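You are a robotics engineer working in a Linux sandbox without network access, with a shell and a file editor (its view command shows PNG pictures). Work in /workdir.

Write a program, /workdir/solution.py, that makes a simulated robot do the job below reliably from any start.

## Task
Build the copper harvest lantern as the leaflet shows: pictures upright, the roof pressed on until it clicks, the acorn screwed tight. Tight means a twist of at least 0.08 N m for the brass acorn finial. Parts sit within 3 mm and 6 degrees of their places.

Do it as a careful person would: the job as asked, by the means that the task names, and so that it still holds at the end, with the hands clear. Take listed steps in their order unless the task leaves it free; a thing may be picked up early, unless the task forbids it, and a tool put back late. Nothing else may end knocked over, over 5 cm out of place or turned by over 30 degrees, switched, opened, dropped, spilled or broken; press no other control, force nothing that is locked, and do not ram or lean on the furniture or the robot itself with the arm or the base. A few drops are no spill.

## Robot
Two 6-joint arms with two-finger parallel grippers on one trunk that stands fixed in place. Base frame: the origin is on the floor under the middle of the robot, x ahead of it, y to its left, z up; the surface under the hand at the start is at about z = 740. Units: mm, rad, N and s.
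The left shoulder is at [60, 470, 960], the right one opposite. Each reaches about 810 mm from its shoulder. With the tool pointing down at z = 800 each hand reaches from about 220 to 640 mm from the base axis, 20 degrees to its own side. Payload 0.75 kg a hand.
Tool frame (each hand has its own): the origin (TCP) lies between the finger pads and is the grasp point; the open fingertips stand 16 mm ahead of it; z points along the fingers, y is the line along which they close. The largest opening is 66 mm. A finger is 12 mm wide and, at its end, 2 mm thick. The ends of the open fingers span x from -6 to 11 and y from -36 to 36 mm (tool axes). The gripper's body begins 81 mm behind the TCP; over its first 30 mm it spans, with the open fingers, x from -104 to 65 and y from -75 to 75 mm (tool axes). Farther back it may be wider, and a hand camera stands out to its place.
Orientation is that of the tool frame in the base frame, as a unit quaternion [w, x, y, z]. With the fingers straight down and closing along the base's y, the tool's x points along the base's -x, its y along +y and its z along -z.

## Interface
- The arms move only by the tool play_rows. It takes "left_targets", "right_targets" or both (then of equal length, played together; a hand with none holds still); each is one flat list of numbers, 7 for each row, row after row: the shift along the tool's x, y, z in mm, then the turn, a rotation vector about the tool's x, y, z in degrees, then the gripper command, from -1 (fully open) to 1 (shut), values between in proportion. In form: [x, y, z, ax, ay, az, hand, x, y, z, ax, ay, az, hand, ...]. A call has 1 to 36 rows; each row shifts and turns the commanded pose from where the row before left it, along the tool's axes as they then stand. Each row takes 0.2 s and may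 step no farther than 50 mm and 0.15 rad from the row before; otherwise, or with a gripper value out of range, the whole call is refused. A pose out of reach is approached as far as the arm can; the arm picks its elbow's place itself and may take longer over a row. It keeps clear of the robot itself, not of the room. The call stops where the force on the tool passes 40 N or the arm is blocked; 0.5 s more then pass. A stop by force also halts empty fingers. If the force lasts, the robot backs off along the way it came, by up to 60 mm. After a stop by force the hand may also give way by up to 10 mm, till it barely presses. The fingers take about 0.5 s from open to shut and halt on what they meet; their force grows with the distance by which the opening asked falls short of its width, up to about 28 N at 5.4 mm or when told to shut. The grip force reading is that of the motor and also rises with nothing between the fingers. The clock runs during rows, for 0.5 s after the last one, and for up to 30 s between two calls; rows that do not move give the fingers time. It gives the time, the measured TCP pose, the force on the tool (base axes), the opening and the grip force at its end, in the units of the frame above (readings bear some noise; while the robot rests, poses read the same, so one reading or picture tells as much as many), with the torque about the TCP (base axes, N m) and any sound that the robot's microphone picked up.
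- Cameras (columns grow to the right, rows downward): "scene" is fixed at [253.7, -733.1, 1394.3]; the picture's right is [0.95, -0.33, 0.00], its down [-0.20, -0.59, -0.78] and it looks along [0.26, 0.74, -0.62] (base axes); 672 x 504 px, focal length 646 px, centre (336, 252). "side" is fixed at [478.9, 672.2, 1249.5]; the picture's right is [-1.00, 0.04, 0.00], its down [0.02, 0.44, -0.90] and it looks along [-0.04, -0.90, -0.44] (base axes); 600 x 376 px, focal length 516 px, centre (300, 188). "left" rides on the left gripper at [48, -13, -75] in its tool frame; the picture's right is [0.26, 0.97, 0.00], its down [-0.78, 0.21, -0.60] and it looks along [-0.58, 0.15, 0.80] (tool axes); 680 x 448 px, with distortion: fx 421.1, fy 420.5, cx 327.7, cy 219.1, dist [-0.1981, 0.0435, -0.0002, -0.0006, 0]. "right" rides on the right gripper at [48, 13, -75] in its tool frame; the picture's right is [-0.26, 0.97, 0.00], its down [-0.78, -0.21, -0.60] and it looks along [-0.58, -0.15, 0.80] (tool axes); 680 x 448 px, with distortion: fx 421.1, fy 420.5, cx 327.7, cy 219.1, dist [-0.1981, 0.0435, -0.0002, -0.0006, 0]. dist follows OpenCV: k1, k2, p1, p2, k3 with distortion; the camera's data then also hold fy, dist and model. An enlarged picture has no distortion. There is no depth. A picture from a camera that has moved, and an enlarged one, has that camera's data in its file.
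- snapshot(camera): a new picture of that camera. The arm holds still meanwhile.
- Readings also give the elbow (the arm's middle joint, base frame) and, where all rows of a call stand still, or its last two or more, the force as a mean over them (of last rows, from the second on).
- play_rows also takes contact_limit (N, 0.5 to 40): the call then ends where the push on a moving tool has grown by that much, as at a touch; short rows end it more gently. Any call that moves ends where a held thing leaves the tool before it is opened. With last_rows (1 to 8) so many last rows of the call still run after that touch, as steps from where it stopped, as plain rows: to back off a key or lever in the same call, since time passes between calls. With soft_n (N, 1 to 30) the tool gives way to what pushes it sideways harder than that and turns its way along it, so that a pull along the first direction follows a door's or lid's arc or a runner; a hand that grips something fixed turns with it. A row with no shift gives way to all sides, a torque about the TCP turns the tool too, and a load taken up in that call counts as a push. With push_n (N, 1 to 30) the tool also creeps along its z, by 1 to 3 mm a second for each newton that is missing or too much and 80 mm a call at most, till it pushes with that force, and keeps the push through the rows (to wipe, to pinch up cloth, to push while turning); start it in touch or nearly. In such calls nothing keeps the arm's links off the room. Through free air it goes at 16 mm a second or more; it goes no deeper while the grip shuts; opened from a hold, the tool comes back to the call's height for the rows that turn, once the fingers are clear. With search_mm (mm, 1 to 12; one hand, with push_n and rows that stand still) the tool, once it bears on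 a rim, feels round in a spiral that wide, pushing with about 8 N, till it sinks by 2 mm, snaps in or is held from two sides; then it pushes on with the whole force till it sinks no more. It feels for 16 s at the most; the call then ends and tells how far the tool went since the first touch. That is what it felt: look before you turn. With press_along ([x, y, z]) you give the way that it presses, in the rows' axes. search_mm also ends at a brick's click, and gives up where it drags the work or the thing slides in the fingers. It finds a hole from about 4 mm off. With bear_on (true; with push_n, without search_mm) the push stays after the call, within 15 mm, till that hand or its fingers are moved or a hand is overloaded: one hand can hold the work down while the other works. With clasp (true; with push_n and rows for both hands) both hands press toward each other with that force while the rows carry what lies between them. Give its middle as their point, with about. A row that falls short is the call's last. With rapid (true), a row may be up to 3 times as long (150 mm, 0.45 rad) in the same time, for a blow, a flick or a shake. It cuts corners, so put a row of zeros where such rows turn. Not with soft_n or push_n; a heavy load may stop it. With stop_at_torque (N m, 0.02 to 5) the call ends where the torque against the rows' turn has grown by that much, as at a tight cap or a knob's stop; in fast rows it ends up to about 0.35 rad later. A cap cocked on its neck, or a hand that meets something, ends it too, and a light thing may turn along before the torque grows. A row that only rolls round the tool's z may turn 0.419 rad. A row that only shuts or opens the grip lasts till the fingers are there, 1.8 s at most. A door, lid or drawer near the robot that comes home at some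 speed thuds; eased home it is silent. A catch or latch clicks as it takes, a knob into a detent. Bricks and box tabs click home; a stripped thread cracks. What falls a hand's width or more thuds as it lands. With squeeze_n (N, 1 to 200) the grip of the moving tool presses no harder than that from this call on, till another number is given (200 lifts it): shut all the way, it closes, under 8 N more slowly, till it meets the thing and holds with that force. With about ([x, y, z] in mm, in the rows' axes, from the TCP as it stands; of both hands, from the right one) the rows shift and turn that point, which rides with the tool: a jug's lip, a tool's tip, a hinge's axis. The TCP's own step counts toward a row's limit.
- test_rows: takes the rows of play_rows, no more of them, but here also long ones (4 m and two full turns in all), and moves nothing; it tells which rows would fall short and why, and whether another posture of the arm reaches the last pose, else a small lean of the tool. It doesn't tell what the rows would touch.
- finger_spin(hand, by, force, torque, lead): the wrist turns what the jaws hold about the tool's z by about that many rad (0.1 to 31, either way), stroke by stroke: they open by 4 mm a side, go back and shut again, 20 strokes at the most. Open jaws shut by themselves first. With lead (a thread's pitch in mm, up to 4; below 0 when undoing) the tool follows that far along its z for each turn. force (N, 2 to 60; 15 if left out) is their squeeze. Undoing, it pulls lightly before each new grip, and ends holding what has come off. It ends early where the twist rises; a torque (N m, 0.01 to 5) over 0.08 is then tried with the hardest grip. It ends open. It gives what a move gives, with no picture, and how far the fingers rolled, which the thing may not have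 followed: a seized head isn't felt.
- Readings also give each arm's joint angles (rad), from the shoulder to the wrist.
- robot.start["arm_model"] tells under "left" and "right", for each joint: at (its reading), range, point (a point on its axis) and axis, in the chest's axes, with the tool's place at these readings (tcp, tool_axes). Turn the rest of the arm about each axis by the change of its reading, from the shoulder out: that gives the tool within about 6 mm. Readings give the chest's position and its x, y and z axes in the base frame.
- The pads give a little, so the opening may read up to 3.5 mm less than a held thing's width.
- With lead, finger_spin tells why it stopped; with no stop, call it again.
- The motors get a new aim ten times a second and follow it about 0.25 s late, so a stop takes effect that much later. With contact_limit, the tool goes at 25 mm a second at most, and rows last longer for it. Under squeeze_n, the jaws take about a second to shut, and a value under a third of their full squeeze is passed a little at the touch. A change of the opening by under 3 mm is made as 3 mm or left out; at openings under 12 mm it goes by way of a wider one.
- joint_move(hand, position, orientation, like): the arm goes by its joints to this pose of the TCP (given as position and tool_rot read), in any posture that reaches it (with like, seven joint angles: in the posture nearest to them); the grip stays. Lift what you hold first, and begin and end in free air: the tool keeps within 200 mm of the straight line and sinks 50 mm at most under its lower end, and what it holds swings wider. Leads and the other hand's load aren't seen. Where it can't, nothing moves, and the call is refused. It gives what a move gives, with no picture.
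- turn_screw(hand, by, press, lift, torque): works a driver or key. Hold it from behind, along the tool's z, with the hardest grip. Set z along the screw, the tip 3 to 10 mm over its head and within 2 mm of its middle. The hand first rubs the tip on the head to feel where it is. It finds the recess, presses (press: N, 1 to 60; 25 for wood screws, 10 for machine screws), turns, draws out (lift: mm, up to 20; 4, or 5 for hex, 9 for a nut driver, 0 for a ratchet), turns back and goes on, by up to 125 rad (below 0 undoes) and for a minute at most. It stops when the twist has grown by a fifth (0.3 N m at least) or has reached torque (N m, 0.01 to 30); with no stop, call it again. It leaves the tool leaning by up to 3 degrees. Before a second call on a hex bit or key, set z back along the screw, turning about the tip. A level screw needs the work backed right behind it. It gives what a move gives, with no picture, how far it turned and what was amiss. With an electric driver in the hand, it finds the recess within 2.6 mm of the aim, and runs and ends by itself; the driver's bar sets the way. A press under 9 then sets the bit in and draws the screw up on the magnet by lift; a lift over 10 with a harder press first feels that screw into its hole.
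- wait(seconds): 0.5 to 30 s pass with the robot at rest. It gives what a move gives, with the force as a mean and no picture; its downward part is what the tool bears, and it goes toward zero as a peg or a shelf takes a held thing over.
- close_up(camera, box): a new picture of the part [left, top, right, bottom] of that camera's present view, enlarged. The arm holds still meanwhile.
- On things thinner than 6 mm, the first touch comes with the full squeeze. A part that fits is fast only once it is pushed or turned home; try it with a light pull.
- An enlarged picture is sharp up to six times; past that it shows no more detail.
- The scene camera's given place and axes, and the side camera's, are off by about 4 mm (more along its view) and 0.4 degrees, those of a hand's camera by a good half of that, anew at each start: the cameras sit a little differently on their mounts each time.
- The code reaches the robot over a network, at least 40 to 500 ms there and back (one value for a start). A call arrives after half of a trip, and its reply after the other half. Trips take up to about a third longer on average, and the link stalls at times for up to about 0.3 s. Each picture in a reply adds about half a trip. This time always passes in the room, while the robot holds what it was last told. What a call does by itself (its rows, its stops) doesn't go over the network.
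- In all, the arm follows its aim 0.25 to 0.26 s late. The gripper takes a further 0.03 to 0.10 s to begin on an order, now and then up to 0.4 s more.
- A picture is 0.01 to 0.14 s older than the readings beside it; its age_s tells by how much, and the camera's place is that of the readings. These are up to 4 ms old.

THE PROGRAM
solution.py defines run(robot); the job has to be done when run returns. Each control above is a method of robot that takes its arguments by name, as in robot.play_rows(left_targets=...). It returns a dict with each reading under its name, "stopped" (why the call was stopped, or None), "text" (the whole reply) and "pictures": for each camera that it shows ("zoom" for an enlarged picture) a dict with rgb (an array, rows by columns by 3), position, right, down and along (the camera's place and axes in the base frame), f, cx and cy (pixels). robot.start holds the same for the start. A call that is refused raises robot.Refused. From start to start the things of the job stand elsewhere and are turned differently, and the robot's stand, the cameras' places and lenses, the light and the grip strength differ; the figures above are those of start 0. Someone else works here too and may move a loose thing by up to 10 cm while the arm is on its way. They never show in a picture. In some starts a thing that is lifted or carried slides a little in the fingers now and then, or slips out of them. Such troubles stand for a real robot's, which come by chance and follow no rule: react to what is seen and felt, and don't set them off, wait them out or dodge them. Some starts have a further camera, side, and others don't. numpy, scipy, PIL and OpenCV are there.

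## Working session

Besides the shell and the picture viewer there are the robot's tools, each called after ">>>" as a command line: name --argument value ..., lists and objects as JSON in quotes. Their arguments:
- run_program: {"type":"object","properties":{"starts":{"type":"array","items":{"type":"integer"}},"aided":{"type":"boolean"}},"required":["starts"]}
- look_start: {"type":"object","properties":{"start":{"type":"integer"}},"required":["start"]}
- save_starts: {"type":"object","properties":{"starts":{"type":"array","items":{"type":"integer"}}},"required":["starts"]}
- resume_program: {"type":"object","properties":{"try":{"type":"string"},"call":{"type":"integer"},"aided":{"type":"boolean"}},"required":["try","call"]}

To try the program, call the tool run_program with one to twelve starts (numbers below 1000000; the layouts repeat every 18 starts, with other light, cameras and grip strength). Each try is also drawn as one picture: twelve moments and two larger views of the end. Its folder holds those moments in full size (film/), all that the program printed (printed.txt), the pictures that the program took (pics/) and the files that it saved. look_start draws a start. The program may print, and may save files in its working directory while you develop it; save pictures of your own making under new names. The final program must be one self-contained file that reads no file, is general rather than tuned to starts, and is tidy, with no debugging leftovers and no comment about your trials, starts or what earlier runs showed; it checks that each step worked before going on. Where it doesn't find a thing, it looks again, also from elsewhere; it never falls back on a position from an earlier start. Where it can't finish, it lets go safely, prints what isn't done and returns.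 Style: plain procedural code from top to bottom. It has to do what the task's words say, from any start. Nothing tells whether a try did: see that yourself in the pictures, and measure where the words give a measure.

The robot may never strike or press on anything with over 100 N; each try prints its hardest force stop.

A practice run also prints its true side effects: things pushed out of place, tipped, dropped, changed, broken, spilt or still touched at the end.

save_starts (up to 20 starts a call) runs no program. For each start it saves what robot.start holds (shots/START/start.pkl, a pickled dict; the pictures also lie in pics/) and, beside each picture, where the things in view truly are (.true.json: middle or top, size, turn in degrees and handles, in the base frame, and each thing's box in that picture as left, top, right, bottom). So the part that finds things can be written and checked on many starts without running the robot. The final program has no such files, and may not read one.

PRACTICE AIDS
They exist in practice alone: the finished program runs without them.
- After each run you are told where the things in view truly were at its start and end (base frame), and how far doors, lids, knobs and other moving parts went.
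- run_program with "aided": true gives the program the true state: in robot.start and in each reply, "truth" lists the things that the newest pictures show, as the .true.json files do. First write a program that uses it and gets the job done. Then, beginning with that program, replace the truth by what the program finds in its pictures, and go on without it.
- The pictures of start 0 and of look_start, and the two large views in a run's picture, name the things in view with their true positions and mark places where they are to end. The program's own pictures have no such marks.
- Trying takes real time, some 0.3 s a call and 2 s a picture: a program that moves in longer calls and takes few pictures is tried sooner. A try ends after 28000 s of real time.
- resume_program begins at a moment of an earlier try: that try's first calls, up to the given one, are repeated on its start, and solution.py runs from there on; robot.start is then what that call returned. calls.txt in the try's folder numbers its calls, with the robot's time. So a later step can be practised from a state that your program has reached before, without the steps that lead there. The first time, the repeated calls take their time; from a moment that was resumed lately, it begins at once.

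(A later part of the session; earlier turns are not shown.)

>>> run_program --starts '[132,133,134,135,136,137,138,139,140,141,142,143]'

```text
start 132: the program ran to its end; ended at 1236 s after 792 calls; force stops 0; side effects: none; picture: runs/045_start132/film.png
truly, at the start (base frame, mm): copper lantern frame middle [501.0, 47.0, 804.0], turned -84.0 degrees; slim flameless candle middle [566.0, -207.0, 787.0], turned 51.0 degrees; red berry ring middle [495.0, 190.0, 746.0], turned -21.0 degrees; wide pumpkin pane middle [457.0, -183.0, 803.0], turned -77.0 degrees; wide pumpkin pane middle [383.0, -200.0, 803.0], turned -77.0 degrees; narrow leaf pane middle [420.0, -192.0, 803.0], turned -77.0 degrees; narrow leaf pane middle [346.0, -209.0, 803.0], turned -77.0 degrees; copper lantern roof middle [360.0, 67.0, 772.0], turned 82.0 degrees; brass acorn finial middle [430.0, -75.0, 752.0], turned -124.0 degrees; pane holder middle [403.0, -196.0, 752.0], turned -77.0 degrees
truly, at the end (base frame, mm): copper lantern frame middle [288.0, -21.0, 804.0], turned -88.0 degrees; slim flameless candle middle [288.0, -21.0, 803.0], turned 101.0 degrees; red berry ring middle [288.0, -20.0, 768.0], turned -152.0 degrees; wide pumpkin pane middle [253.0, -22.0, 811.0], turned 92.0 degrees; wide pumpkin pane middle [325.0, -20.0, 811.0], turned -88.0 degrees; narrow leaf pane middle [290.0, -69.0, 811.0], turned 2.0 degrees; narrow leaf pane middle [286.0, 27.0, 811.0], turned -178.0 degrees; copper lantern roof middle [288.0, -21.0, 894.0], turned 92.0 degrees; brass acorn finial middle [288.0, -21.0, 936.0], turned 11.0 degrees
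The lantern is built.

start 133: the program ran to its end; ended at 1315 s after 864 calls; force stops 0; side effects: none; picture: runs/045_start133/film.png
truly, at the start (base frame, mm): copper lantern frame middle [331.0, 145.0, 804.0], turned 14.0 degrees; slim flameless candle middle [593.0, 433.0, 787.0], turned 77.0 degrees; red berry ring middle [382.0, 301.0, 746.0], turned -141.0 degrees; wide pumpkin pane middle [531.0, -104.0, 803.0], turned -124.0 degrees; wide pumpkin pane middle [468.0, -61.0, 803.0], turned -124.0 degrees; narrow leaf pane middle [499.0, -82.0, 803.0], turned -124.0 degrees; narrow leaf pane middle [437.0, -39.0, 803.0], turned -124.0 degrees; copper lantern roof middle [554.0, 260.0, 772.0], turned -117.0 degrees; brass acorn finial middle [597.0, 118.0, 752.0], turned -15.0 degrees; large orange stacking pumpkin middle [530.0, -1000.0, 762.0], turned -90.0 degrees
truly, at the end (base frame, mm): copper lantern frame middle [291.0, -16.0, 804.0], turned 11.0 degrees; slim flameless candle middle [291.0, -17.0, 803.0], turned 59.0 degrees; red berry ring middle [292.0, -16.0, 768.0], turned -65.0 degrees; wide pumpkin pane middle [298.0, -51.0, 811.0], turned -169.0 degrees; wide pumpkin pane middle [285.0, 19.0, 811.0], turned -169.0 degrees; narrow leaf pane middle [244.0, -26.0, 811.0], turned -79.0 degrees; narrow leaf pane middle [338.0, -7.0, 811.0], turned -79.0 degrees; copper lantern roof middle [291.0, -16.0, 894.0], turned 11.0 degrees; brass acorn finial middle [291.0, -16.0, 936.0], turned -54.0 degrees
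Trouble: the ring is not where it was.
The lantern is built.

start 134: the program ran to its end; ended at 1365 s after 851 calls; force stops 0; side effects: none; picture: runs/045_start134/film.png
truly, at the start (base frame, mm): copper lantern frame middle [641.0, 336.0, 804.0], turned 30.0 degrees; slim flameless candle middle [640.0, -31.0, 787.0], turned 99.0 degrees; red berry ring middle [454.0, 206.0, 746.0], turned -143.0 degrees; wide pumpkin pane middle [533.0, -150.0, 803.0], turned -92.0 degrees; wide pumpkin pane middle [457.0, -148.0, 803.0], turned -92.0 degrees; narrow leaf pane middle [495.0, -149.0, 803.0], turned -92.0 degrees; narrow leaf pane middle [419.0, -147.0, 803.0], turned -92.0 degrees; copper lantern roof middle [382.0, 51.0, 772.0], turned -4.0 degrees; brass acorn finial middle [371.0, 248.0, 752.0], turned 92.0 degrees; pane holder middle [479.0, -148.0, 752.0], turned -92.0 degrees
truly, at the end (base frame, mm): copper lantern frame middle [302.0, -20.0, 804.0], turned 21.0 degrees; slim flameless candle middle [302.0, -21.0, 803.0], turned 12.0 degrees; red berry ring middle [302.0, -20.0, 768.0], turned -83.0 degrees; wide pumpkin pane middle [315.0, -54.0, 811.0], turned 21.0 degrees; wide pumpkin pane middle [290.0, 14.0, 811.0], turned 21.0 degrees; narrow leaf pane middle [347.0, -3.0, 811.0], turned 111.0 degrees; copper lantern roof middle [302.0, -20.0, 894.0], turned -159.0 degrees; brass acorn finial middle [302.0, -20.0, 936.0], turned -143.0 degrees
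The lantern is built.

start 135: the program ran to its end; ended at 1439 s after 934 calls; force stops 0; side effects: none; picture: runs/045_start135/film.png
truly, at the start (base frame, mm): copper lantern frame middle [356.0, 41.0, 804.0], turned 162.0 degrees; slim flameless candle middle [510.0, 150.0, 787.0], turned 163.0 degrees; red berry ring middle [305.0, 226.0, 746.0], turned -93.0 degrees; wide pumpkin pane middle [632.0, -29.0, 803.0], turned -105.0 degrees; wide pumpkin pane middle [559.0, -9.0, 803.0], turned -105.0 degrees; narrow leaf pane middle [596.0, -19.0, 803.0], turned -105.0 degrees; narrow leaf pane middle [522.0, 1.0, 803.0], turned -105.0 degrees; copper lantern roof middle [502.0, 301.0, 772.0], turned 78.0 degrees; brass acorn finial middle [540.0, -179.0, 752.0], turned -154.0 degrees; pane holder middle [579.0, -15.0, 752.0], turned -105.0 degrees
truly, at the end (base frame, mm): copper lantern frame middle [290.0, -97.0, 804.0], turned 141.0 degrees; slim flameless candle middle [290.0, -97.0, 803.0], turned -120.0 degrees; red berry ring middle [290.0, -96.0, 768.0], turned -149.0 degrees; wide pumpkin pane middle [268.0, -124.0, 811.0], turned -39.0 degrees; wide pumpkin pane middle [312.0, -68.0, 811.0], turned -39.0 degrees; narrow leaf pane middle [252.0, -66.0, 811.0], turned -129.0 degrees; narrow leaf pane middle [327.0, -126.0, 811.0], turned -129.0 degrees; copper lantern roof middle [290.0, -97.0, 894.0], turned 142.0 degrees; brass acorn finial middle [290.0, -97.0, 936.0], turned 47.0 degrees
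The lantern is built.

start 136: the program ran to its end; ended at 1506 s after 839 calls; force stops 0; side effects: none; picture: runs/045_start136/film.png
truly, at the start (base frame, mm): copper lantern frame middle [550.0, -1.0, 804.0], turned -77.0 degrees; slim flameless candle middle [424.0, 32.0, 787.0], turned 144.0 degrees; red berry ring middle [435.0, 136.0, 746.0], turned -27.0 degrees; wide pumpkin pane middle [481.0, -189.0, 803.0], turned -75.0 degrees; wide pumpkin pane middle [407.0, -209.0, 803.0], turned -75.0 degrees; narrow leaf pane middle [444.0, -199.0, 803.0], turned -75.0 degrees; narrow leaf pane middle [371.0, -219.0, 803.0], turned -75.0 degrees; copper lantern roof middle [504.0, 331.0, 772.0], turned -144.0 degrees; brass acorn finial middle [358.0, -66.0, 752.0], turned -127.0 degrees; pane holder middle [428.0, -203.0, 752.0], turned -75.0 degrees
truly, at the end (base frame, mm): copper lantern frame middle [293.0, -38.0, 804.0], turned -96.0 degrees; slim flameless candle middle [293.0, -38.0, 803.0], turned 43.0 degrees; red berry ring middle [293.0, -38.0, 768.0], turned -79.0 degrees; wide pumpkin pane middle [257.0, -34.0, 811.0], turned 84.0 degrees; wide pumpkin pane middle [330.0, -41.0, 811.0], turned -96.0 degrees; narrow leaf pane middle [289.0, -86.0, 811.0], turned -6.0 degrees; narrow leaf pane middle [299.0, 10.0, 811.0], turned -6.0 degrees; copper lantern roof middle [293.0, -38.0, 894.0], turned 84.0 degrees; brass acorn finial middle [293.0, -38.0, 936.0], turned 33.0 degrees
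The lantern is built.

start 137: the program ran to its end; ended at 1570 s after 802 calls; force stops 0; side effects: none; picture: runs/045_start137/film.png
truly, at the start (base frame, mm): copper lantern frame middle [417.0, 94.0, 804.0], turned -7.0 degrees; slim flameless candle middle [439.0, 196.0, 787.0], turned -61.0 degrees; red berry ring middle [552.0, 71.0, 746.0], turned 139.0 degrees; wide pumpkin pane middle [563.0, -113.0, 803.0], turned -93.0 degrees; wide pumpkin pane middle [487.0, -109.0, 803.0], turned -93.0 degrees; narrow leaf pane middle [525.0, -111.0, 803.0], turned -93.0 degrees; narrow leaf pane middle [449.0, -106.0, 803.0], turned -93.0 degrees; copper lantern roof middle [615.0, 299.0, 772.0], turned -79.0 degrees; brass acorn finial middle [306.0, 149.0, 752.0], turned 177.0 degrees; pane holder middle [508.0, -110.0, 752.0], turned -93.0 degrees
truly, at the end (base frame, mm): copper lantern frame middle [292.0, -22.0, 804.0], turned -8.0 degrees; slim flameless candle middle [292.0, -22.0, 803.0], turned -68.0 degrees; red berry ring middle [293.0, -22.0, 768.0], turned 166.0 degrees; wide pumpkin pane middle [288.0, -58.0, 811.0], turned 173.0 degrees; wide pumpkin pane middle [297.0, 13.0, 811.0], turned 172.0 degrees; narrow leaf pane middle [245.0, -16.0, 811.0], turned 82.0 degrees; narrow leaf pane middle [340.0, -29.0, 811.0], turned -98.0 degrees; copper lantern roof middle [292.0, -22.0, 894.0], turned 172.0 degrees; brass acorn finial middle [292.0, -22.0, 936.0], turned 58.0 degrees
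The lantern is built.

start 138: the program ran to its end; ended at 3023 s after 1204 calls; force stops 0; side effects: none; picture: runs/045_start138/film.png
truly, at the start (base frame, mm): copper lantern frame middle [252.0, 204.0, 804.0], turned -33.0 degrees; slim flameless candle middle [456.0, 231.0, 787.0], turned -135.0 degrees; red berry ring middle [601.0, 304.0, 746.0], turned 2.0 degrees; wide pumpkin pane middle [448.0, 12.0, 803.0], turned -93.0 degrees; wide pumpkin pane middle [372.0, 15.0, 803.0], turned -93.0 degrees; narrow leaf pane middle [410.0, 13.0, 803.0], turned -93.0 degrees; narrow leaf pane middle [334.0, 17.0, 803.0], turned -93.0 degrees; copper lantern roof middle [369.0, 450.0, 772.0], turned -173.0 degrees; brass acorn finial middle [596.0, 72.0, 752.0], turned 97.0 degrees; pane holder middle [393.0, 14.0, 752.0], turned -93.0 degrees
truly, at the end (base frame, mm): copper lantern frame middle [277.0, 197.0, 804.0], turned -34.0 degrees; slim flameless candle middle [277.0, 197.0, 803.0], turned 88.0 degrees; red berry ring middle [277.0, 197.0, 768.0], turned -145.0 degrees; wide pumpkin pane middle [448.0, 12.0, 803.0], turned -93.0 degrees; wide pumpkin pane middle [372.0, 15.0, 803.0], turned -93.0 degrees; narrow leaf pane middle [410.0, 13.0, 803.0], turned -93.0 degrees; narrow leaf pane middle [334.0, 17.0, 803.0], turned -93.0 degrees; copper lantern roof middle [369.0, 450.0, 772.0], turned -173.0 degrees; brass acorn finial middle [503.0, 314.0, 758.0], turned -108.0 degrees
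Trouble: the candle is not where it was.
Trouble: the frame is not where it was.
Trouble: the ring does not sit in its place.
Trouble: the ring is not to be found.
Trouble: the ring is not to be found.
Trouble: the ring is not to be found.
Trouble: the ring is not to be found.
Trouble: the ring is not to be found.
Trouble: the ring is not to be found.
Trouble: the ring is not to be found.
Giving up: the ring is not to be found.
Not done: lay the berry ring over the candle; bring the panes in reach; slide the first pumpkin pane in; slide the second pumpkin pane in; slide the first leaf pane in; put the holder back; slide the second leaf pane in; press the roof on until it clicks; screw the acorn on tight.

start 139: the program ran to its end; ended at 1340 s after 871 calls; force stops 0; side effects: none; picture: runs/045_start139/film.png
truly, at the start (base frame, mm): copper lantern frame middle [563.0, 38.0, 804.0], turned -13.0 degrees; slim flameless candle middle [284.0, 20.0, 787.0], turned -95.0 degrees; red berry ring middle [432.0, 227.0, 746.0], turned 146.0 degrees; wide pumpkin pane middle [471.0, -188.0, 803.0], turned -79.0 degrees; wide pumpkin pane middle [397.0, -203.0, 803.0], turned -79.0 degrees; narrow leaf pane middle [434.0, -195.0, 803.0], turned -79.0 degrees; narrow leaf pane middle [359.0, -210.0, 803.0], turned -79.0 degrees; copper lantern roof middle [589.0, 267.0, 772.0], turned -148.0 degrees; brass acorn finial middle [390.0, 94.0, 752.0], turned 94.0 degrees; pane holder middle [417.0, -198.0, 752.0], turned -79.0 degrees
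truly, at the end (base frame, mm): copper lantern frame middle [295.0, -22.0, 804.0], turned -18.0 degrees; slim flameless candle middle [296.0, -23.0, 803.0], turned -81.0 degrees; red berry ring middle [295.0, -23.0, 768.0], turned -83.0 degrees; wide pumpkin pane middle [284.0, -57.0, 811.0], turned 162.0 degrees; wide pumpkin pane middle [307.0, 11.0, 811.0], turned 162.0 degrees; narrow leaf pane middle [250.0, -8.0, 811.0], turned 72.0 degrees; narrow leaf pane middle [341.0, -37.0, 811.0], turned 72.0 degrees; copper lantern roof middle [295.0, -22.0, 894.0], turned 162.0 degrees; brass acorn finial middle [295.0, -22.0, 936.0], turned -154.0 degrees
The lantern is built.

start 140: the program ran to its end; ended at 1434 s after 810 calls; force stops 0; side effects: none; picture: runs/045_start140/film.png
truly, at the start (base frame, mm): copper lantern frame middle [313.0, -72.0, 804.0], turned 141.0 degrees; slim flameless candle middle [633.0, 304.0, 787.0], turned -134.0 degrees; red berry ring middle [492.0, 293.0, 746.0], turned 152.0 degrees; wide pumpkin pane middle [558.0, -236.0, 803.0], turned -119.0 degrees; wide pumpkin pane middle [492.0, -200.0, 803.0], turned -119.0 degrees; narrow leaf pane middle [525.0, -218.0, 803.0], turned -119.0 degrees; narrow leaf pane middle [458.0, -181.0, 803.0], turned -119.0 degrees; copper lantern roof middle [514.0, 91.0, 772.0], turned -142.0 degrees; brass acorn finial middle [407.0, 154.0, 752.0], turned -147.0 degrees
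truly, at the end (base frame, mm): copper lantern frame middle [301.0, -30.0, 804.0], turned 133.0 degrees; slim flameless candle middle [301.0, -31.0, 803.0], turned 172.0 degrees; red berry ring middle [302.0, -32.0, 768.0], turned 76.0 degrees; wide pumpkin pane middle [275.0, -56.0, 811.0], turned 133.0 degrees; wide pumpkin pane middle [327.0, -6.0, 811.0], turned 133.0 degrees; narrow leaf pane middle [268.0, 5.0, 811.0], turned -137.0 degrees; narrow leaf pane middle [334.0, -66.0, 811.0], turned -137.0 degrees; copper lantern roof middle [301.0, -30.0, 894.0], turned 133.0 degrees; brass acorn finial middle [301.0, -30.0, 936.0], turned -48.0 degrees
The lantern is built.

start 141: the program ran to its end; ended at 1325 s after 900 calls; force stops 0; side effects: none; picture: runs/045_start141/film.png
truly, at the start (base frame, mm): copper lantern frame middle [583.0, 141.0, 804.0], turned -63.0 degrees; slim flameless candle middle [460.0, 178.0, 787.0], turned -43.0 degrees; red berry ring middle [315.0, 242.0, 746.0], turned -48.0 degrees; wide pumpkin pane middle [546.0, -70.0, 803.0], turned -58.0 degrees; wide pumpkin pane middle [482.0, -110.0, 803.0], turned -58.0 degrees; narrow leaf pane middle [514.0, -90.0, 803.0], turned -58.0 degrees; narrow leaf pane middle [450.0, -130.0, 803.0], turned -58.0 degrees; copper lantern roof middle [404.0, 444.0, 772.0], turned 108.0 degrees; brass acorn finial middle [319.0, 63.0, 752.0], turned -121.0 degrees; pane holder middle [500.0, -99.0, 752.0], turned -58.0 degrees
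truly, at the end (base frame, mm): copper lantern frame middle [283.0, -27.0, 804.0], turned -79.0 degrees; slim flameless candle middle [283.0, -26.0, 803.0], turned -128.0 degrees; red berry ring middle [283.0, -26.0, 768.0], turned -63.0 degrees; wide pumpkin pane middle [248.0, -33.0, 811.0], turned 101.0 degrees; wide pumpkin pane middle [319.0, -20.0, 811.0], turned -79.0 degrees; narrow leaf pane middle [293.0, -74.0, 811.0], turned 11.0 degrees; narrow leaf pane middle [274.0, 20.0, 811.0], turned 11.0 degrees; copper lantern roof middle [283.0, -27.0, 894.0], turned -79.0 degrees; brass acorn finial middle [283.0, -27.0, 936.0], turned -125.0 degrees
Trouble: a move was stopped: stopped in row 4 (left hand): the held thing left the tool; the commanded pose is now the measured one.
The lantern is built.

start 142: the program ran to its end; ended at 1608 s after 1009 calls; force stops 0; side effects: none; picture: runs/045_start142/film.png
truly, at the start (base frame, mm): copper lantern frame middle [518.0, 60.0, 804.0], turned -113.0 degrees; slim flameless candle middle [279.0, -70.0, 787.0], turned 122.0 degrees; red berry ring middle [284.0, 6.0, 746.0], turned -7.0 degrees; wide pumpkin pane middle [600.0, -169.0, 803.0], turned -99.0 degrees; wide pumpkin pane middle [525.0, -157.0, 803.0], turned -99.0 degrees; narrow leaf pane middle [562.0, -163.0, 803.0], turned -99.0 degrees; narrow leaf pane middle [487.0, -151.0, 803.0], turned -99.0 degrees; copper lantern roof middle [349.0, 205.0, 772.0], turned -161.0 degrees; brass acorn finial middle [299.0, -139.0, 752.0], turned -115.0 degrees; pane holder middle [546.0, -160.0, 752.0], turned -99.0 degrees
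truly, at the end (base frame, mm): copper lantern frame middle [287.0, -19.0, 804.0], turned -121.0 degrees; slim flameless candle middle [287.0, -18.0, 803.0], turned 175.0 degrees; red berry ring middle [288.0, -19.0, 768.0], turned 81.0 degrees; wide pumpkin pane middle [257.0, 0.0, 811.0], turned -121.0 degrees; wide pumpkin pane middle [318.0, -37.0, 811.0], turned -121.0 degrees; narrow leaf pane middle [263.0, -60.0, 811.0], turned 149.0 degrees; narrow leaf pane middle [313.0, 23.0, 811.0], turned 149.0 degrees; copper lantern roof middle [287.0, -19.0, 894.0], turned 59.0 degrees; brass acorn finial middle [287.0, -19.0, 936.0], turned 30.0 degrees
Trouble: a move was stopped: stopped in row 6 (left hand): the held thing left the tool; the commanded pose is now the measured one.
Trouble: a move was stopped: stopped in row 19 (right hand): the held thing left the tool; the commanded pose is now the measured one.
The lantern is built.

start 143: the program ran to its end; ended at 1252 s after 879 calls; force stops 0; side effects: none; picture: runs/045_start143/film.png
truly, at the start (base frame, mm): copper lantern frame middle [409.0, 48.0, 804.0], turned -67.0 degrees; slim flameless candle middle [581.0, -10.0, 787.0], turned 112.0 degrees; red berry ring middle [357.0, 366.0, 746.0], turned -91.0 degrees; wide pumpkin pane middle [636.0, -117.0, 803.0], turned -67.0 degrees; wide pumpkin pane middle [565.0, -146.0, 803.0], turned -67.0 degrees; narrow leaf pane middle [600.0, -131.0, 803.0], turned -67.0 degrees; narrow leaf pane middle [530.0, -160.0, 803.0], turned -67.0 degrees; copper lantern roof middle [593.0, 282.0, 772.0], turned -39.0 degrees; brass acorn finial middle [596.0, 115.0, 752.0], turned -169.0 degrees
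truly, at the end (base frame, mm): copper lantern frame middle [305.0, -15.0, 804.0], turned -71.0 degrees; slim flameless candle middle [305.0, -16.0, 803.0], turned -99.0 degrees; red berry ring middle [305.0, -15.0, 768.0], turned 151.0 degrees; wide pumpkin pane middle [271.0, -27.0, 811.0], turned 109.0 degrees; wide pumpkin pane middle [339.0, -4.0, 811.0], turned -71.0 degrees; narrow leaf pane middle [320.0, -61.0, 811.0], turned 19.0 degrees; narrow leaf pane middle [290.0, 30.0, 811.0], turned -162.0 degrees; copper lantern roof middle [305.0, -15.0, 894.0], turned -71.0 degrees; brass acorn finial middle [305.0, -15.0, 936.0], turned -85.0 degrees
The lantern is built.
```

View /workdir/runs/045_start138/film.png

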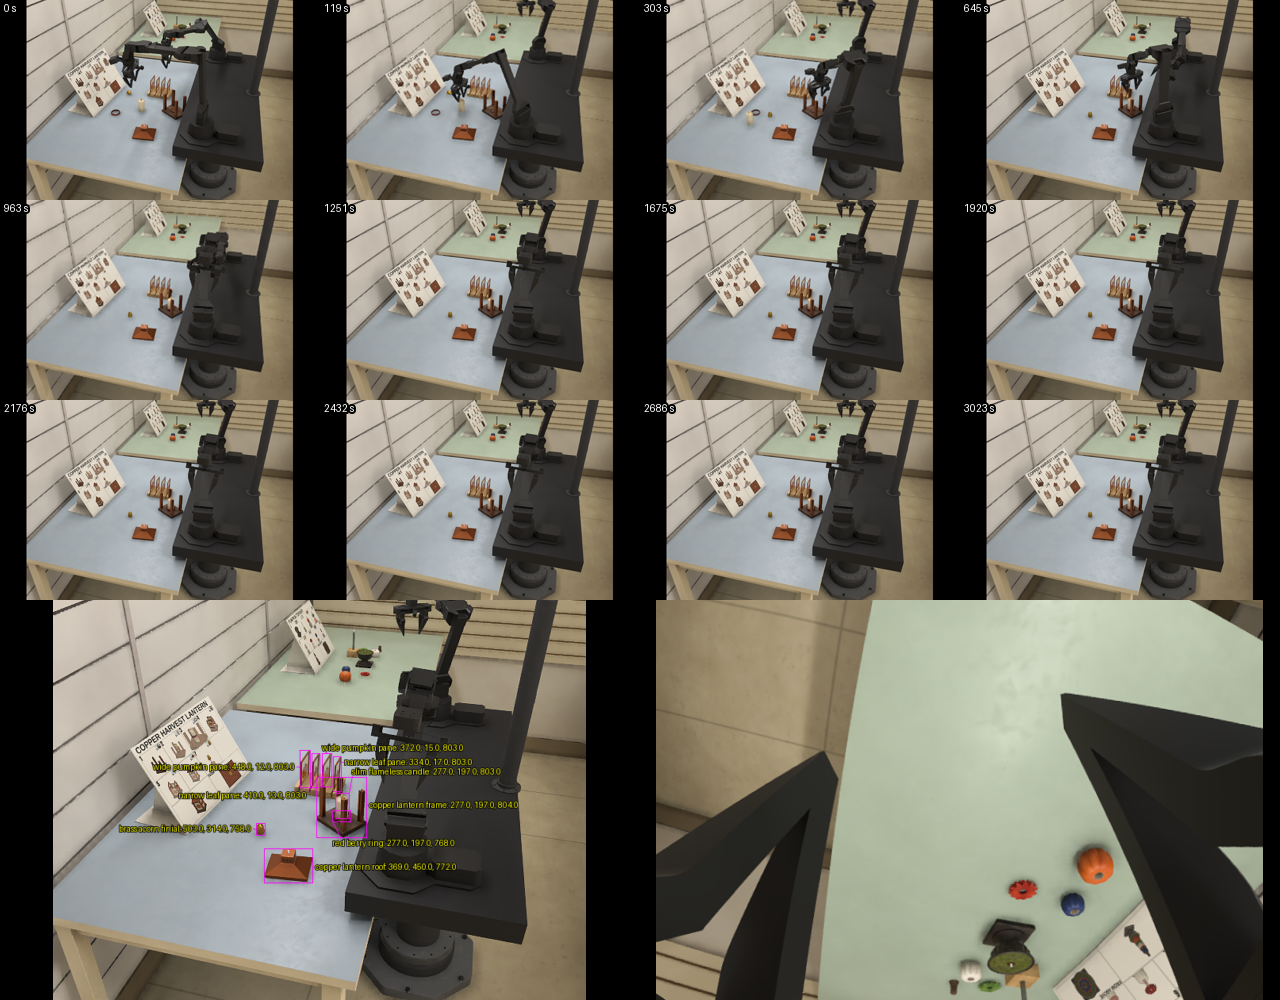

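```bash
cd /workdir && cat runs/045_start138/printed.txt; ls runs/045_start138; ls runs/045_start138/pics | wc -l; wc -l src/*.py
```

```text
Trouble: the candle is not where it was.
Trouble: the frame is not where it was.
Trouble: the ring does not sit in its place.
Trouble: the ring is not to be found.
Trouble: the ring is not to be found.
Trouble: the ring is not to be found.
Trouble: the ring is not to be found.
Trouble: the ring is not to be found.
Trouble: the ring is not to be found.
Trouble: the ring is not to be found.
Giving up: the ring is not to be found.
Not done: lay the berry ring over the candle; bring the panes in reach; slide the first pumpkin pane in; slide the second pumpkin pane in; slide the first leaf pane in; put the holder back; slide the second leaf pane in; press the roof on until it clicks; screw the acorn on tight.
calls.txt
film
film.png
pics
printed.txt
solution.py
1116
    91 src/10_geometry.py
   240 src/20_arms.py
   176 src/30_shapes.py
   413 src/40_vision.py
    92 src/45_lodged.py
   182 src/50_clearance.py
   144 src/60_survey.py
   355 src/70_plans.py
   228 src/75_tracking.py
   238 src/80_handling.py
   369 src/90_job.py
  2528 total
```

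```bash
cd /workdir && cat src/90_job.py
```

```text
# ---------------------------------------------------------------- the steps of the job

GROOVE_X, GROOVE_Y, ROOF_SEAT, ACORN_SEAT = 48.1, 36.1, 122.0, 58.5
SEATS = {
    "candle": Record(base="frame", places=[shift(z=BASE_TOP)], yaws=ROUND, gate=COLLAR_TOP - BASE_TOP, entry=126),
    "ring": Record(base="frame", places=[shift(z=COLLAR_TOP)], yaws=ROUND, gate=67, entry=120),
    "wide": Record(base="frame", places=[shift(0, side * GROOVE_Y, BASE_TOP) for side in SIGNS], yaws=QUARTERS[::2],
                   gate=POST_TOP - BASE_TOP, entry=126),
    "narrow": Record(base="frame", places=[shift(side * GROOVE_X, 0, BASE_TOP) for side in SIGNS], yaws=QUARTERS[1::2],
                     gate=POST_TOP - BASE_TOP, entry=126),
    "roof": Record(base="frame", places=[shift(z=ROOF_SEAT)], yaws=QUARTERS[::2], gate=POST_TOP - ROOF_SEAT, entry=30),
    "acorn": Record(base="roof", places=[shift(z=ACORN_SEAT)], yaws=ROUND, gate=STUD_TOP - ACORN_SEAT, entry=28)}
STROKE_END, PITCH, TIGHT = 2.65, 0.8, 0.105


def bring_frame_near():
    """Slides the frame to where a hand can work on it from straight above and the other can watch."""
    frame, holder = things["frame"], things["holder"]
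    hand, holder_shift = plan_holder()
    content = 1.0
    for _ in range(8):
        costs = work_spot_costs(hand, swept(holder, [holder_shift]))
        cost, shifts, in_the_way = plan_way(frame, costs, [holder], loose_things())
        print("frame", hand.name, holder_shift, costs[spot_cells(frame.pose[:2, 3])], cost, shifts, [t.name for t in in_the_way])
        if costs[spot_cells(frame.pose[:2, 3])] <= cost + content:
            frame.home = frame.pose
            return
        if in_the_way:
            move_aside(in_the_way[0], [swept(frame, shifts), swept(holder, [holder_shift])])
        elif slide_frame(shifts):
            content += 1.0
    raise Trouble("the frame cannot be brought near")


def is_displaced(thing, distance):
    return thing.home is not None and length((thing.home - thing.pose)[:2, 3]) > distance


def keep_frame_near():
    if is_displaced(things["frame"], 15) and things["roof"].where != "lantern":
        bring_frame_near()


def slide_holder(step):
    """Slides the holder, square to its slots, by the pane that is to go in last."""
    holder = things["holder"]
    ground = swept(holder, [step])
    for thing in loose_things():
        if length(ground[:, None] - footprint(thing)).min() < 20:
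            move_aside(thing, [ground])
    others = [thing for thing in things.values() if thing.where != "holder" and thing is not holder]
    plan = plan_drag(next_panes()[-1], [step], others)
    if plan is None:
        raise Trouble("no hand can slide the holder")
    drag(plan, holder)


def bring_holder_near():
    step = plan_holder()[1]
    if step.any():
        slide_holder(step)


def put_holder_back():
    holder = things["holder"]
    if is_displaced(holder, 30):
        normal = holder.pose[:3, 1] * (1, 1, 0)
        slide_holder(normal * (normal @ (holder.home - holder.pose)[:3, 3]))


def next_panes():
    """The panes that are not in the lantern yet: the wide ones first, and the far one of each kind first."""
    panes = [thing for thing in things.values() if thing.kind in PANE_HALF and thing.where != "lantern"]
    return sorted(panes, key=lambda pane: (pane.kind == "narrow", pane.where != "hand", -pane.pose[0, 3]))


def free_seats(kind):
    """The poses, in the axes of its base, in which a part of this kind is at home."""
    spec = SEATS[kind]
    taken = [thing.pose[:3, 3] for thing in riders(things["frame"]) if thing.kind == kind]
    return [place @ spin(z=yaw) for place in spec.places for yaw in spec.yaws
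            if all(length((things[spec.base].pose @ place)[:3, 3] - spot) > 20 for spot in taken)]


def foot_points(thing, place):
    """Points around the foot of a thing at this pose."""
    low, high = thing.shape.low - 8, thing.shape.high + 8
    return carry(place, np.array(list(product((low[0], high[0]), (low[1], high[1]), (-15, 35)))))


def bring_over_seat(thing):
    """Takes a part and holds it high over its seat, with the other hand watching; gives hand and seat."""
    spec, seats = SEATS[thing.kind], free_seats(thing.kind)
    base, screwed = things[spec.base], thing.kind == "acorn"
    for _ in range(6):
        plan = plan_move(thing, [base.pose @ seat for seat in seats], spec.entry, tilt=0.08 if screwed else 0.8)
        if plan is not None:
            break
        move_aside(thing)
        keep_frame_near()
    else:
        raise Trouble(f"no hand can bring the {thing.name} to its place")
    print(thing.name, plan.arm.name, TILT(plan.take), plan.cost)
    arm, seat, thing.seat = plan.arm, seats[plan.choice], inverse(things["frame"].pose) @ plan.goal
    busy = [shift(z=height) @ plan.goal @ spin(z=yaw) @ plan.grip.pose
            for height in (spec.gate, spec.entry, 0) for yaw in (QUARTERS if screwed else [0])]
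    post_watch(arm.other, foot_points(thing, shift(z=spec.gate) @ plan.goal), busy + [plan.near, plan.take, plan.above])
    pick_up(plan)
    travel(arm, joints_for(arm, holding(arm, shift(z=spec.entry) @ base.pose @ seat)))
    return arm, seat


def line_up_over(arm, base, seat, height):
    """Holds a part this high over its seat and corrects it until the pictures show it in line."""
    thing = arm.load
    for _ in range(4):
        goal = holding(arm, shift(z=height) @ base.pose @ seat)
        expect_free(slide(arm, goal, 12))
        settle(arm, goal, 0.4, thing.held[2, 3])
        measure_load(arm, views_of(foot_points(thing, thing.pose), cameras), base)
        miss = between(shift(z=height) @ base.pose @ seat, thing.pose)
        print("   over", miss * DEG)
        if length(miss[:2]) < 0.7 and length(miss[3:5]) < 0.02 and abs(miss[5]) * thing.shape.turns < 0.018:
            break


def lower_to(arm, place, height, pace):
    """Lowers a part toward this height over a place, and tells how high it gets."""
    expect_free(slide(arm, holding(arm, shift(z=height) @ place), pace, free=False))
    print("   lower", height, between(place, arm.load.pose) * DEG, arm.force, sounds)
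    return arm.load.pose[2, 3] - place[2, 3]


def enter(arm, seat, sunk, hover=4):
    """Lowers a part until its foot has sunk so far into its seat; if it lands, lines it up anew."""
    thing, spec = arm.load, SEATS[arm.load.kind]
    base = things[spec.base]
    measure_load(arm, views_of(foot_points(thing, thing.pose), cameras), base)
    for _ in range(5):
        line_up_over(arm, base, seat, spec.gate + hover)
        if lower_to(arm, base.pose @ seat, spec.gate - sunk - 4, 3) < spec.gate - sunk:
            return
    raise Trouble(f"the {thing.name} does not go in")


def set_in(thing):
    """Sets a part into its seat in the frame, and sees that it sits there.

    The ring has play around the candle, so it is centred and let go just over its seat.
    """
    if thing.where == "lantern":
        return
    frame = things["frame"]
    arm, seat = bring_over_seat(thing)
    enter(arm, seat, 3.5)
    if thing.kind == "ring":
        lower_to(arm, frame.pose @ seat, 4, 8)
        settle(arm, holding(arm, shift(z=1.5) @ frame.pose @ seat), 0.35)
    elif lower_to(arm, frame.pose @ seat, -3, 8) > 2.5:
        measure_load(arm, views_of(carry(thing.pose, thing.shape.skin), cameras), frame)
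        if lower_to(arm, frame.pose @ seat, -7, 3) > 2.5:
            raise Trouble(f"the {thing.name} does not go all the way down")
    print("   let go", between(frame.pose @ seat, thing.pose) * DEG)
    let_go(arm, "lantern")
    thing.pose = frame.pose @ seat
    withdraw(arm, UP * max(40, TABLE + POST_TOP + 35 - tool_pose(arm)[2, 3]))
    views = views_of(carry(thing.pose, thing.shape.skin), cameras)
    refit(views, [frame], FINE)
    KEEP(views)
    if not sits_at(views, thing, thing.pose):
        lose_track(thing)
        raise Trouble(f"the {thing.name} does not sit in its place")


def set_pane_in(left_over):
    if len(next_panes()) > left_over:
        set_in(next_panes()[0])


def press_roof():
    """Presses the roof down with both fingertips on its chimney, harder and harder until it clicks."""
    roof, choices = things["roof"], []
    for arm, yaw in product(arms.values(), ROUND):
        tool = roof.pose @ grip_pose((0, 0, CHIMNEY_TOP), yaw, 0, FINGERTIP)
        crosswise = abs(unit(tool[:2, 3] - arm.shoulder[:2]) @ tool[:2, 1])
        choices.append((strain(joints_for(arm, shift(z=40) @ tool)) + 3 * crosswise, arm, tool))
    _, arm, tool = min(choices, key=lambda choice: choice[0])
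    print("press", arm.name, sounds)
    make_way(arm, [tool, shift(z=40) @ tool])
    travel(arm, joints_for(arm, shift(z=40) @ tool))
    grip = inverse(roof.pose) @ tool
    look_at(arm, roof)
    arm.asked = 15.0
    expect_free(slide(arm, shift(z=15) @ roof.pose @ grip))
    settle(arm, shift(z=15) @ roof.pose @ grip, 1.0)
    expect_free(slide(arm, shift(z=2) @ roof.pose @ grip, 4, free=False))
    for force in (10, 17, 24, 30, 30):
        if not has_clicked():
            play(arm, [arm.aim] * 8, push_n=force)
            lose_aim(arm)
            print("   push", force, between(roof.pose @ grip, tool_pose(arm)) * DEG, arm.force, sounds)
    withdraw(arm, 50 * UP)
    look_at(arm, roof)
    if not has_clicked():
        raise Trouble("the roof does not click")


def has_clicked():
    return any("snap" in sound or "click" in sound for sound in sounds)


def put_roof_on():
    if things["roof"].where != "lantern":
        sounds.clear()
        set_in(things["roof"])
    if not has_clicked():
        press_roof()


def roll_to_start(arm):
    expect_free(roll(arm, -STROKE_END - arm.side * arm.q[5]))


def set_acorn_on():
    """Sets the acorn on the stud and gives it a first stroke, bearing down a little so that its thread takes."""
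    acorn, roof = things["acorn"], things["roof"]
    arm, seat = bring_over_seat(acorn)
    roll_to_start(arm)
    seat = seat @ spin(z=heading(inverse(roof.pose @ seat) @ acorn.pose))
    for _ in range(5):
        enter(arm, seat, -1.5, 8)
        measure_load(arm, views_of(foot_points(acorn, acorn.pose), cameras), roof)
        print("   landed", between(roof.pose @ seat, acorn.pose) * DEG)
        if length(between(roof.pose @ seat, acorn.pose)[:2]) < 1.5:
            break
        expect_free(slide(arm, shift(z=10) @ tool_pose(arm), 4, free=False))
    else:
        raise Trouble("the acorn does not land on the stud")
    landed, press = acorn.pose[2, 3], 3.0
    for _ in range(5):
        expect_free(play(arm, [arm.aim @ shift(z=press)]))
        expect_free(roll(arm, 0.4 * STROKE_END, 0.1))
        press = 2.5 * (acorn.pose[2, 3] > landed + 0.2)
        NOTE(f"{acorn.pose[2, 3] - landed:.1f}")
    print("   started", NOTES())
    let_go(arm, "lantern", 14)
    acorn.hand, acorn.twists = arm, []


def acorn_grip(arm):
    """The tool's pose around the acorn on its stud, turned as the tool is now."""
    return pose(things["acorn"].pose[:3, 3] + (FINGERTIP + 4) * UP) @ spin(z=heading(tool_pose(arm))) @ spin(x=np.pi)


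def extra_twist(acorn, count):
    """By how much the last twists exceed that of the free run, which is mostly the joint's friction."""
    return np.mean(acorn.twists[-count:]) - np.median(acorn.twists) if len(acorn.twists) > 8 else 0.0


def stroke(arm, acorn):
    """Turns the acorn as far as the wrist goes; tells whether it has got tight.

    As the twist rises the steps get short and bear down, so that the lantern does not turn along.
    """
    pressed = 0.0
    while arm.side * arm.q[5] < STROKE_END - 0.1:
        step, press = (0.1, 0.8 * (pressed < 8)) if extra_twist(acorn, 1) > 0.4 * TIGHT else (0.3, 0.0)
        expect_free(play(arm, [arm.aim @ shift(z=press) @ spin(z=step)]))
        acorn.twists.append(arm.torque[2])
        acorn.pose[2, 3] -= PITCH * step / (2 * np.pi)
        pressed += press
        NOTE(f"{arm.torque[2]:.2f}")
        if extra_twist(acorn, 3) > 1.35 * TIGHT or extra_twist(acorn, 8) > TIGHT:
            return True
    return False


def screw_acorn_tight():
    """Screws the acorn on, stroke by stroke, and sees that it sits down on the chimney."""
    acorn, roof = things["acorn"], things["roof"]
    if acorn.where != "lantern":
        set_acorn_on()
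    arm = acorn.hand
    if length((tool_pose(arm) - acorn_grip(arm))[:3, 3]) > 12:
        travel(arm, joints_for(arm, shift(z=45) @ acorn_grip(arm)))
        look_at(arm, acorn)
    for _ in range(12):
        roll_to_start(arm)
        acorn.pose[2, 3] = max(acorn.pose[2, 3], roof.pose[2, 3] + CHIMNEY_TOP)
        settle(arm, acorn_grip(arm), 0.6)
        shut_on(arm, acorn, [acorn.width])
        tight = stroke(arm, acorn)
        print("   stroke", len(acorn.twists), NOTES().replace(" |", ""), carry(inverse(roof.pose), tool_pose(arm)[:3, 3]), extra_twist(acorn, 3))
        acorn.pose[:2, 3] = tool_pose(arm)[:2, 3]
        ease_off(arm)
        set_jaws(arm, acorn.width + 14)
        if tight:
            break
    else:
        raise Trouble("the acorn does not get tight")
    withdraw(arm, 60 * UP)
    views = look_around()
    before = things["frame"].pose  # dev
    find_again(things["frame"], views)
    print("   lantern moved", between(before, things["frame"].pose) * DEG)
    views = best_views(acorn, views, 5)
    locate(views, roof)
    KEEP(views)
    if not sits_at(views, acorn, roof.pose @ shift(z=ACORN_SEAT)):
        raise Trouble("the acorn does not sit down on the chimney")


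# ---------------------------------------------------------------- the job

STEPS = (("bring the frame near", bring_frame_near),
         ("set the candle in its socket", lambda: set_in(things["candle"])),
         ("lay the berry ring over the candle", lambda: set_in(things["ring"])),
         ("bring the panes in reach", bring_holder_near),
         ("slide the first pumpkin pane in", lambda: set_pane_in(3)),
         ("slide the second pumpkin pane in", lambda: set_pane_in(2)),
         ("slide the first leaf pane in", lambda: set_pane_in(1)),
         ("put the holder back", put_holder_back),
         ("slide the second leaf pane in", lambda: set_pane_in(0)),
         ("press the roof on until it clicks", put_roof_on),
         ("screw the acorn on tight", screw_acorn_tight))


def attempt(step, tries=8):
    """Does a step; after trouble, gets clear, looks again and tries anew."""
    setbacks.clear()
    while True:
        try:
            check_table()
            straighten_up()
            keep_frame_near()
            return step()
        except (Trouble, robot.Refused) as trouble:
            print(f"Trouble: {trouble}.")
            setbacks.append(trouble)
            recover()
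            if len(setbacks) == tries:
                raise


def leave_tidy():
    """Puts down whatever a hand still holds, on a free spot if it can, and takes both arms clear."""
    for arm in arms.values():
        with suppress(Trouble, robot.Refused):
            if arm.load is not None:
                move_aside(arm.load)
        with suppress(Trouble, robot.Refused):
            if arm.load is not None:
                put_down_here(arm)
            go_to_rest(arm)


def run(the_robot):
    meet_robot(the_robot)
    to_do = list(STEPS)
    try:
        survey()
        while to_do:
            SAVE(len(STEPS) - len(to_do))
            attempt(to_do[0][1])
            del to_do[0]
    except (Trouble, robot.Refused) as trouble:
        print(f"Giving up: {trouble}.")
    leave_tidy()
    print("Not done: " + "; ".join(name for name, _ in to_do) + "." if to_do else "The lantern is built.")
```

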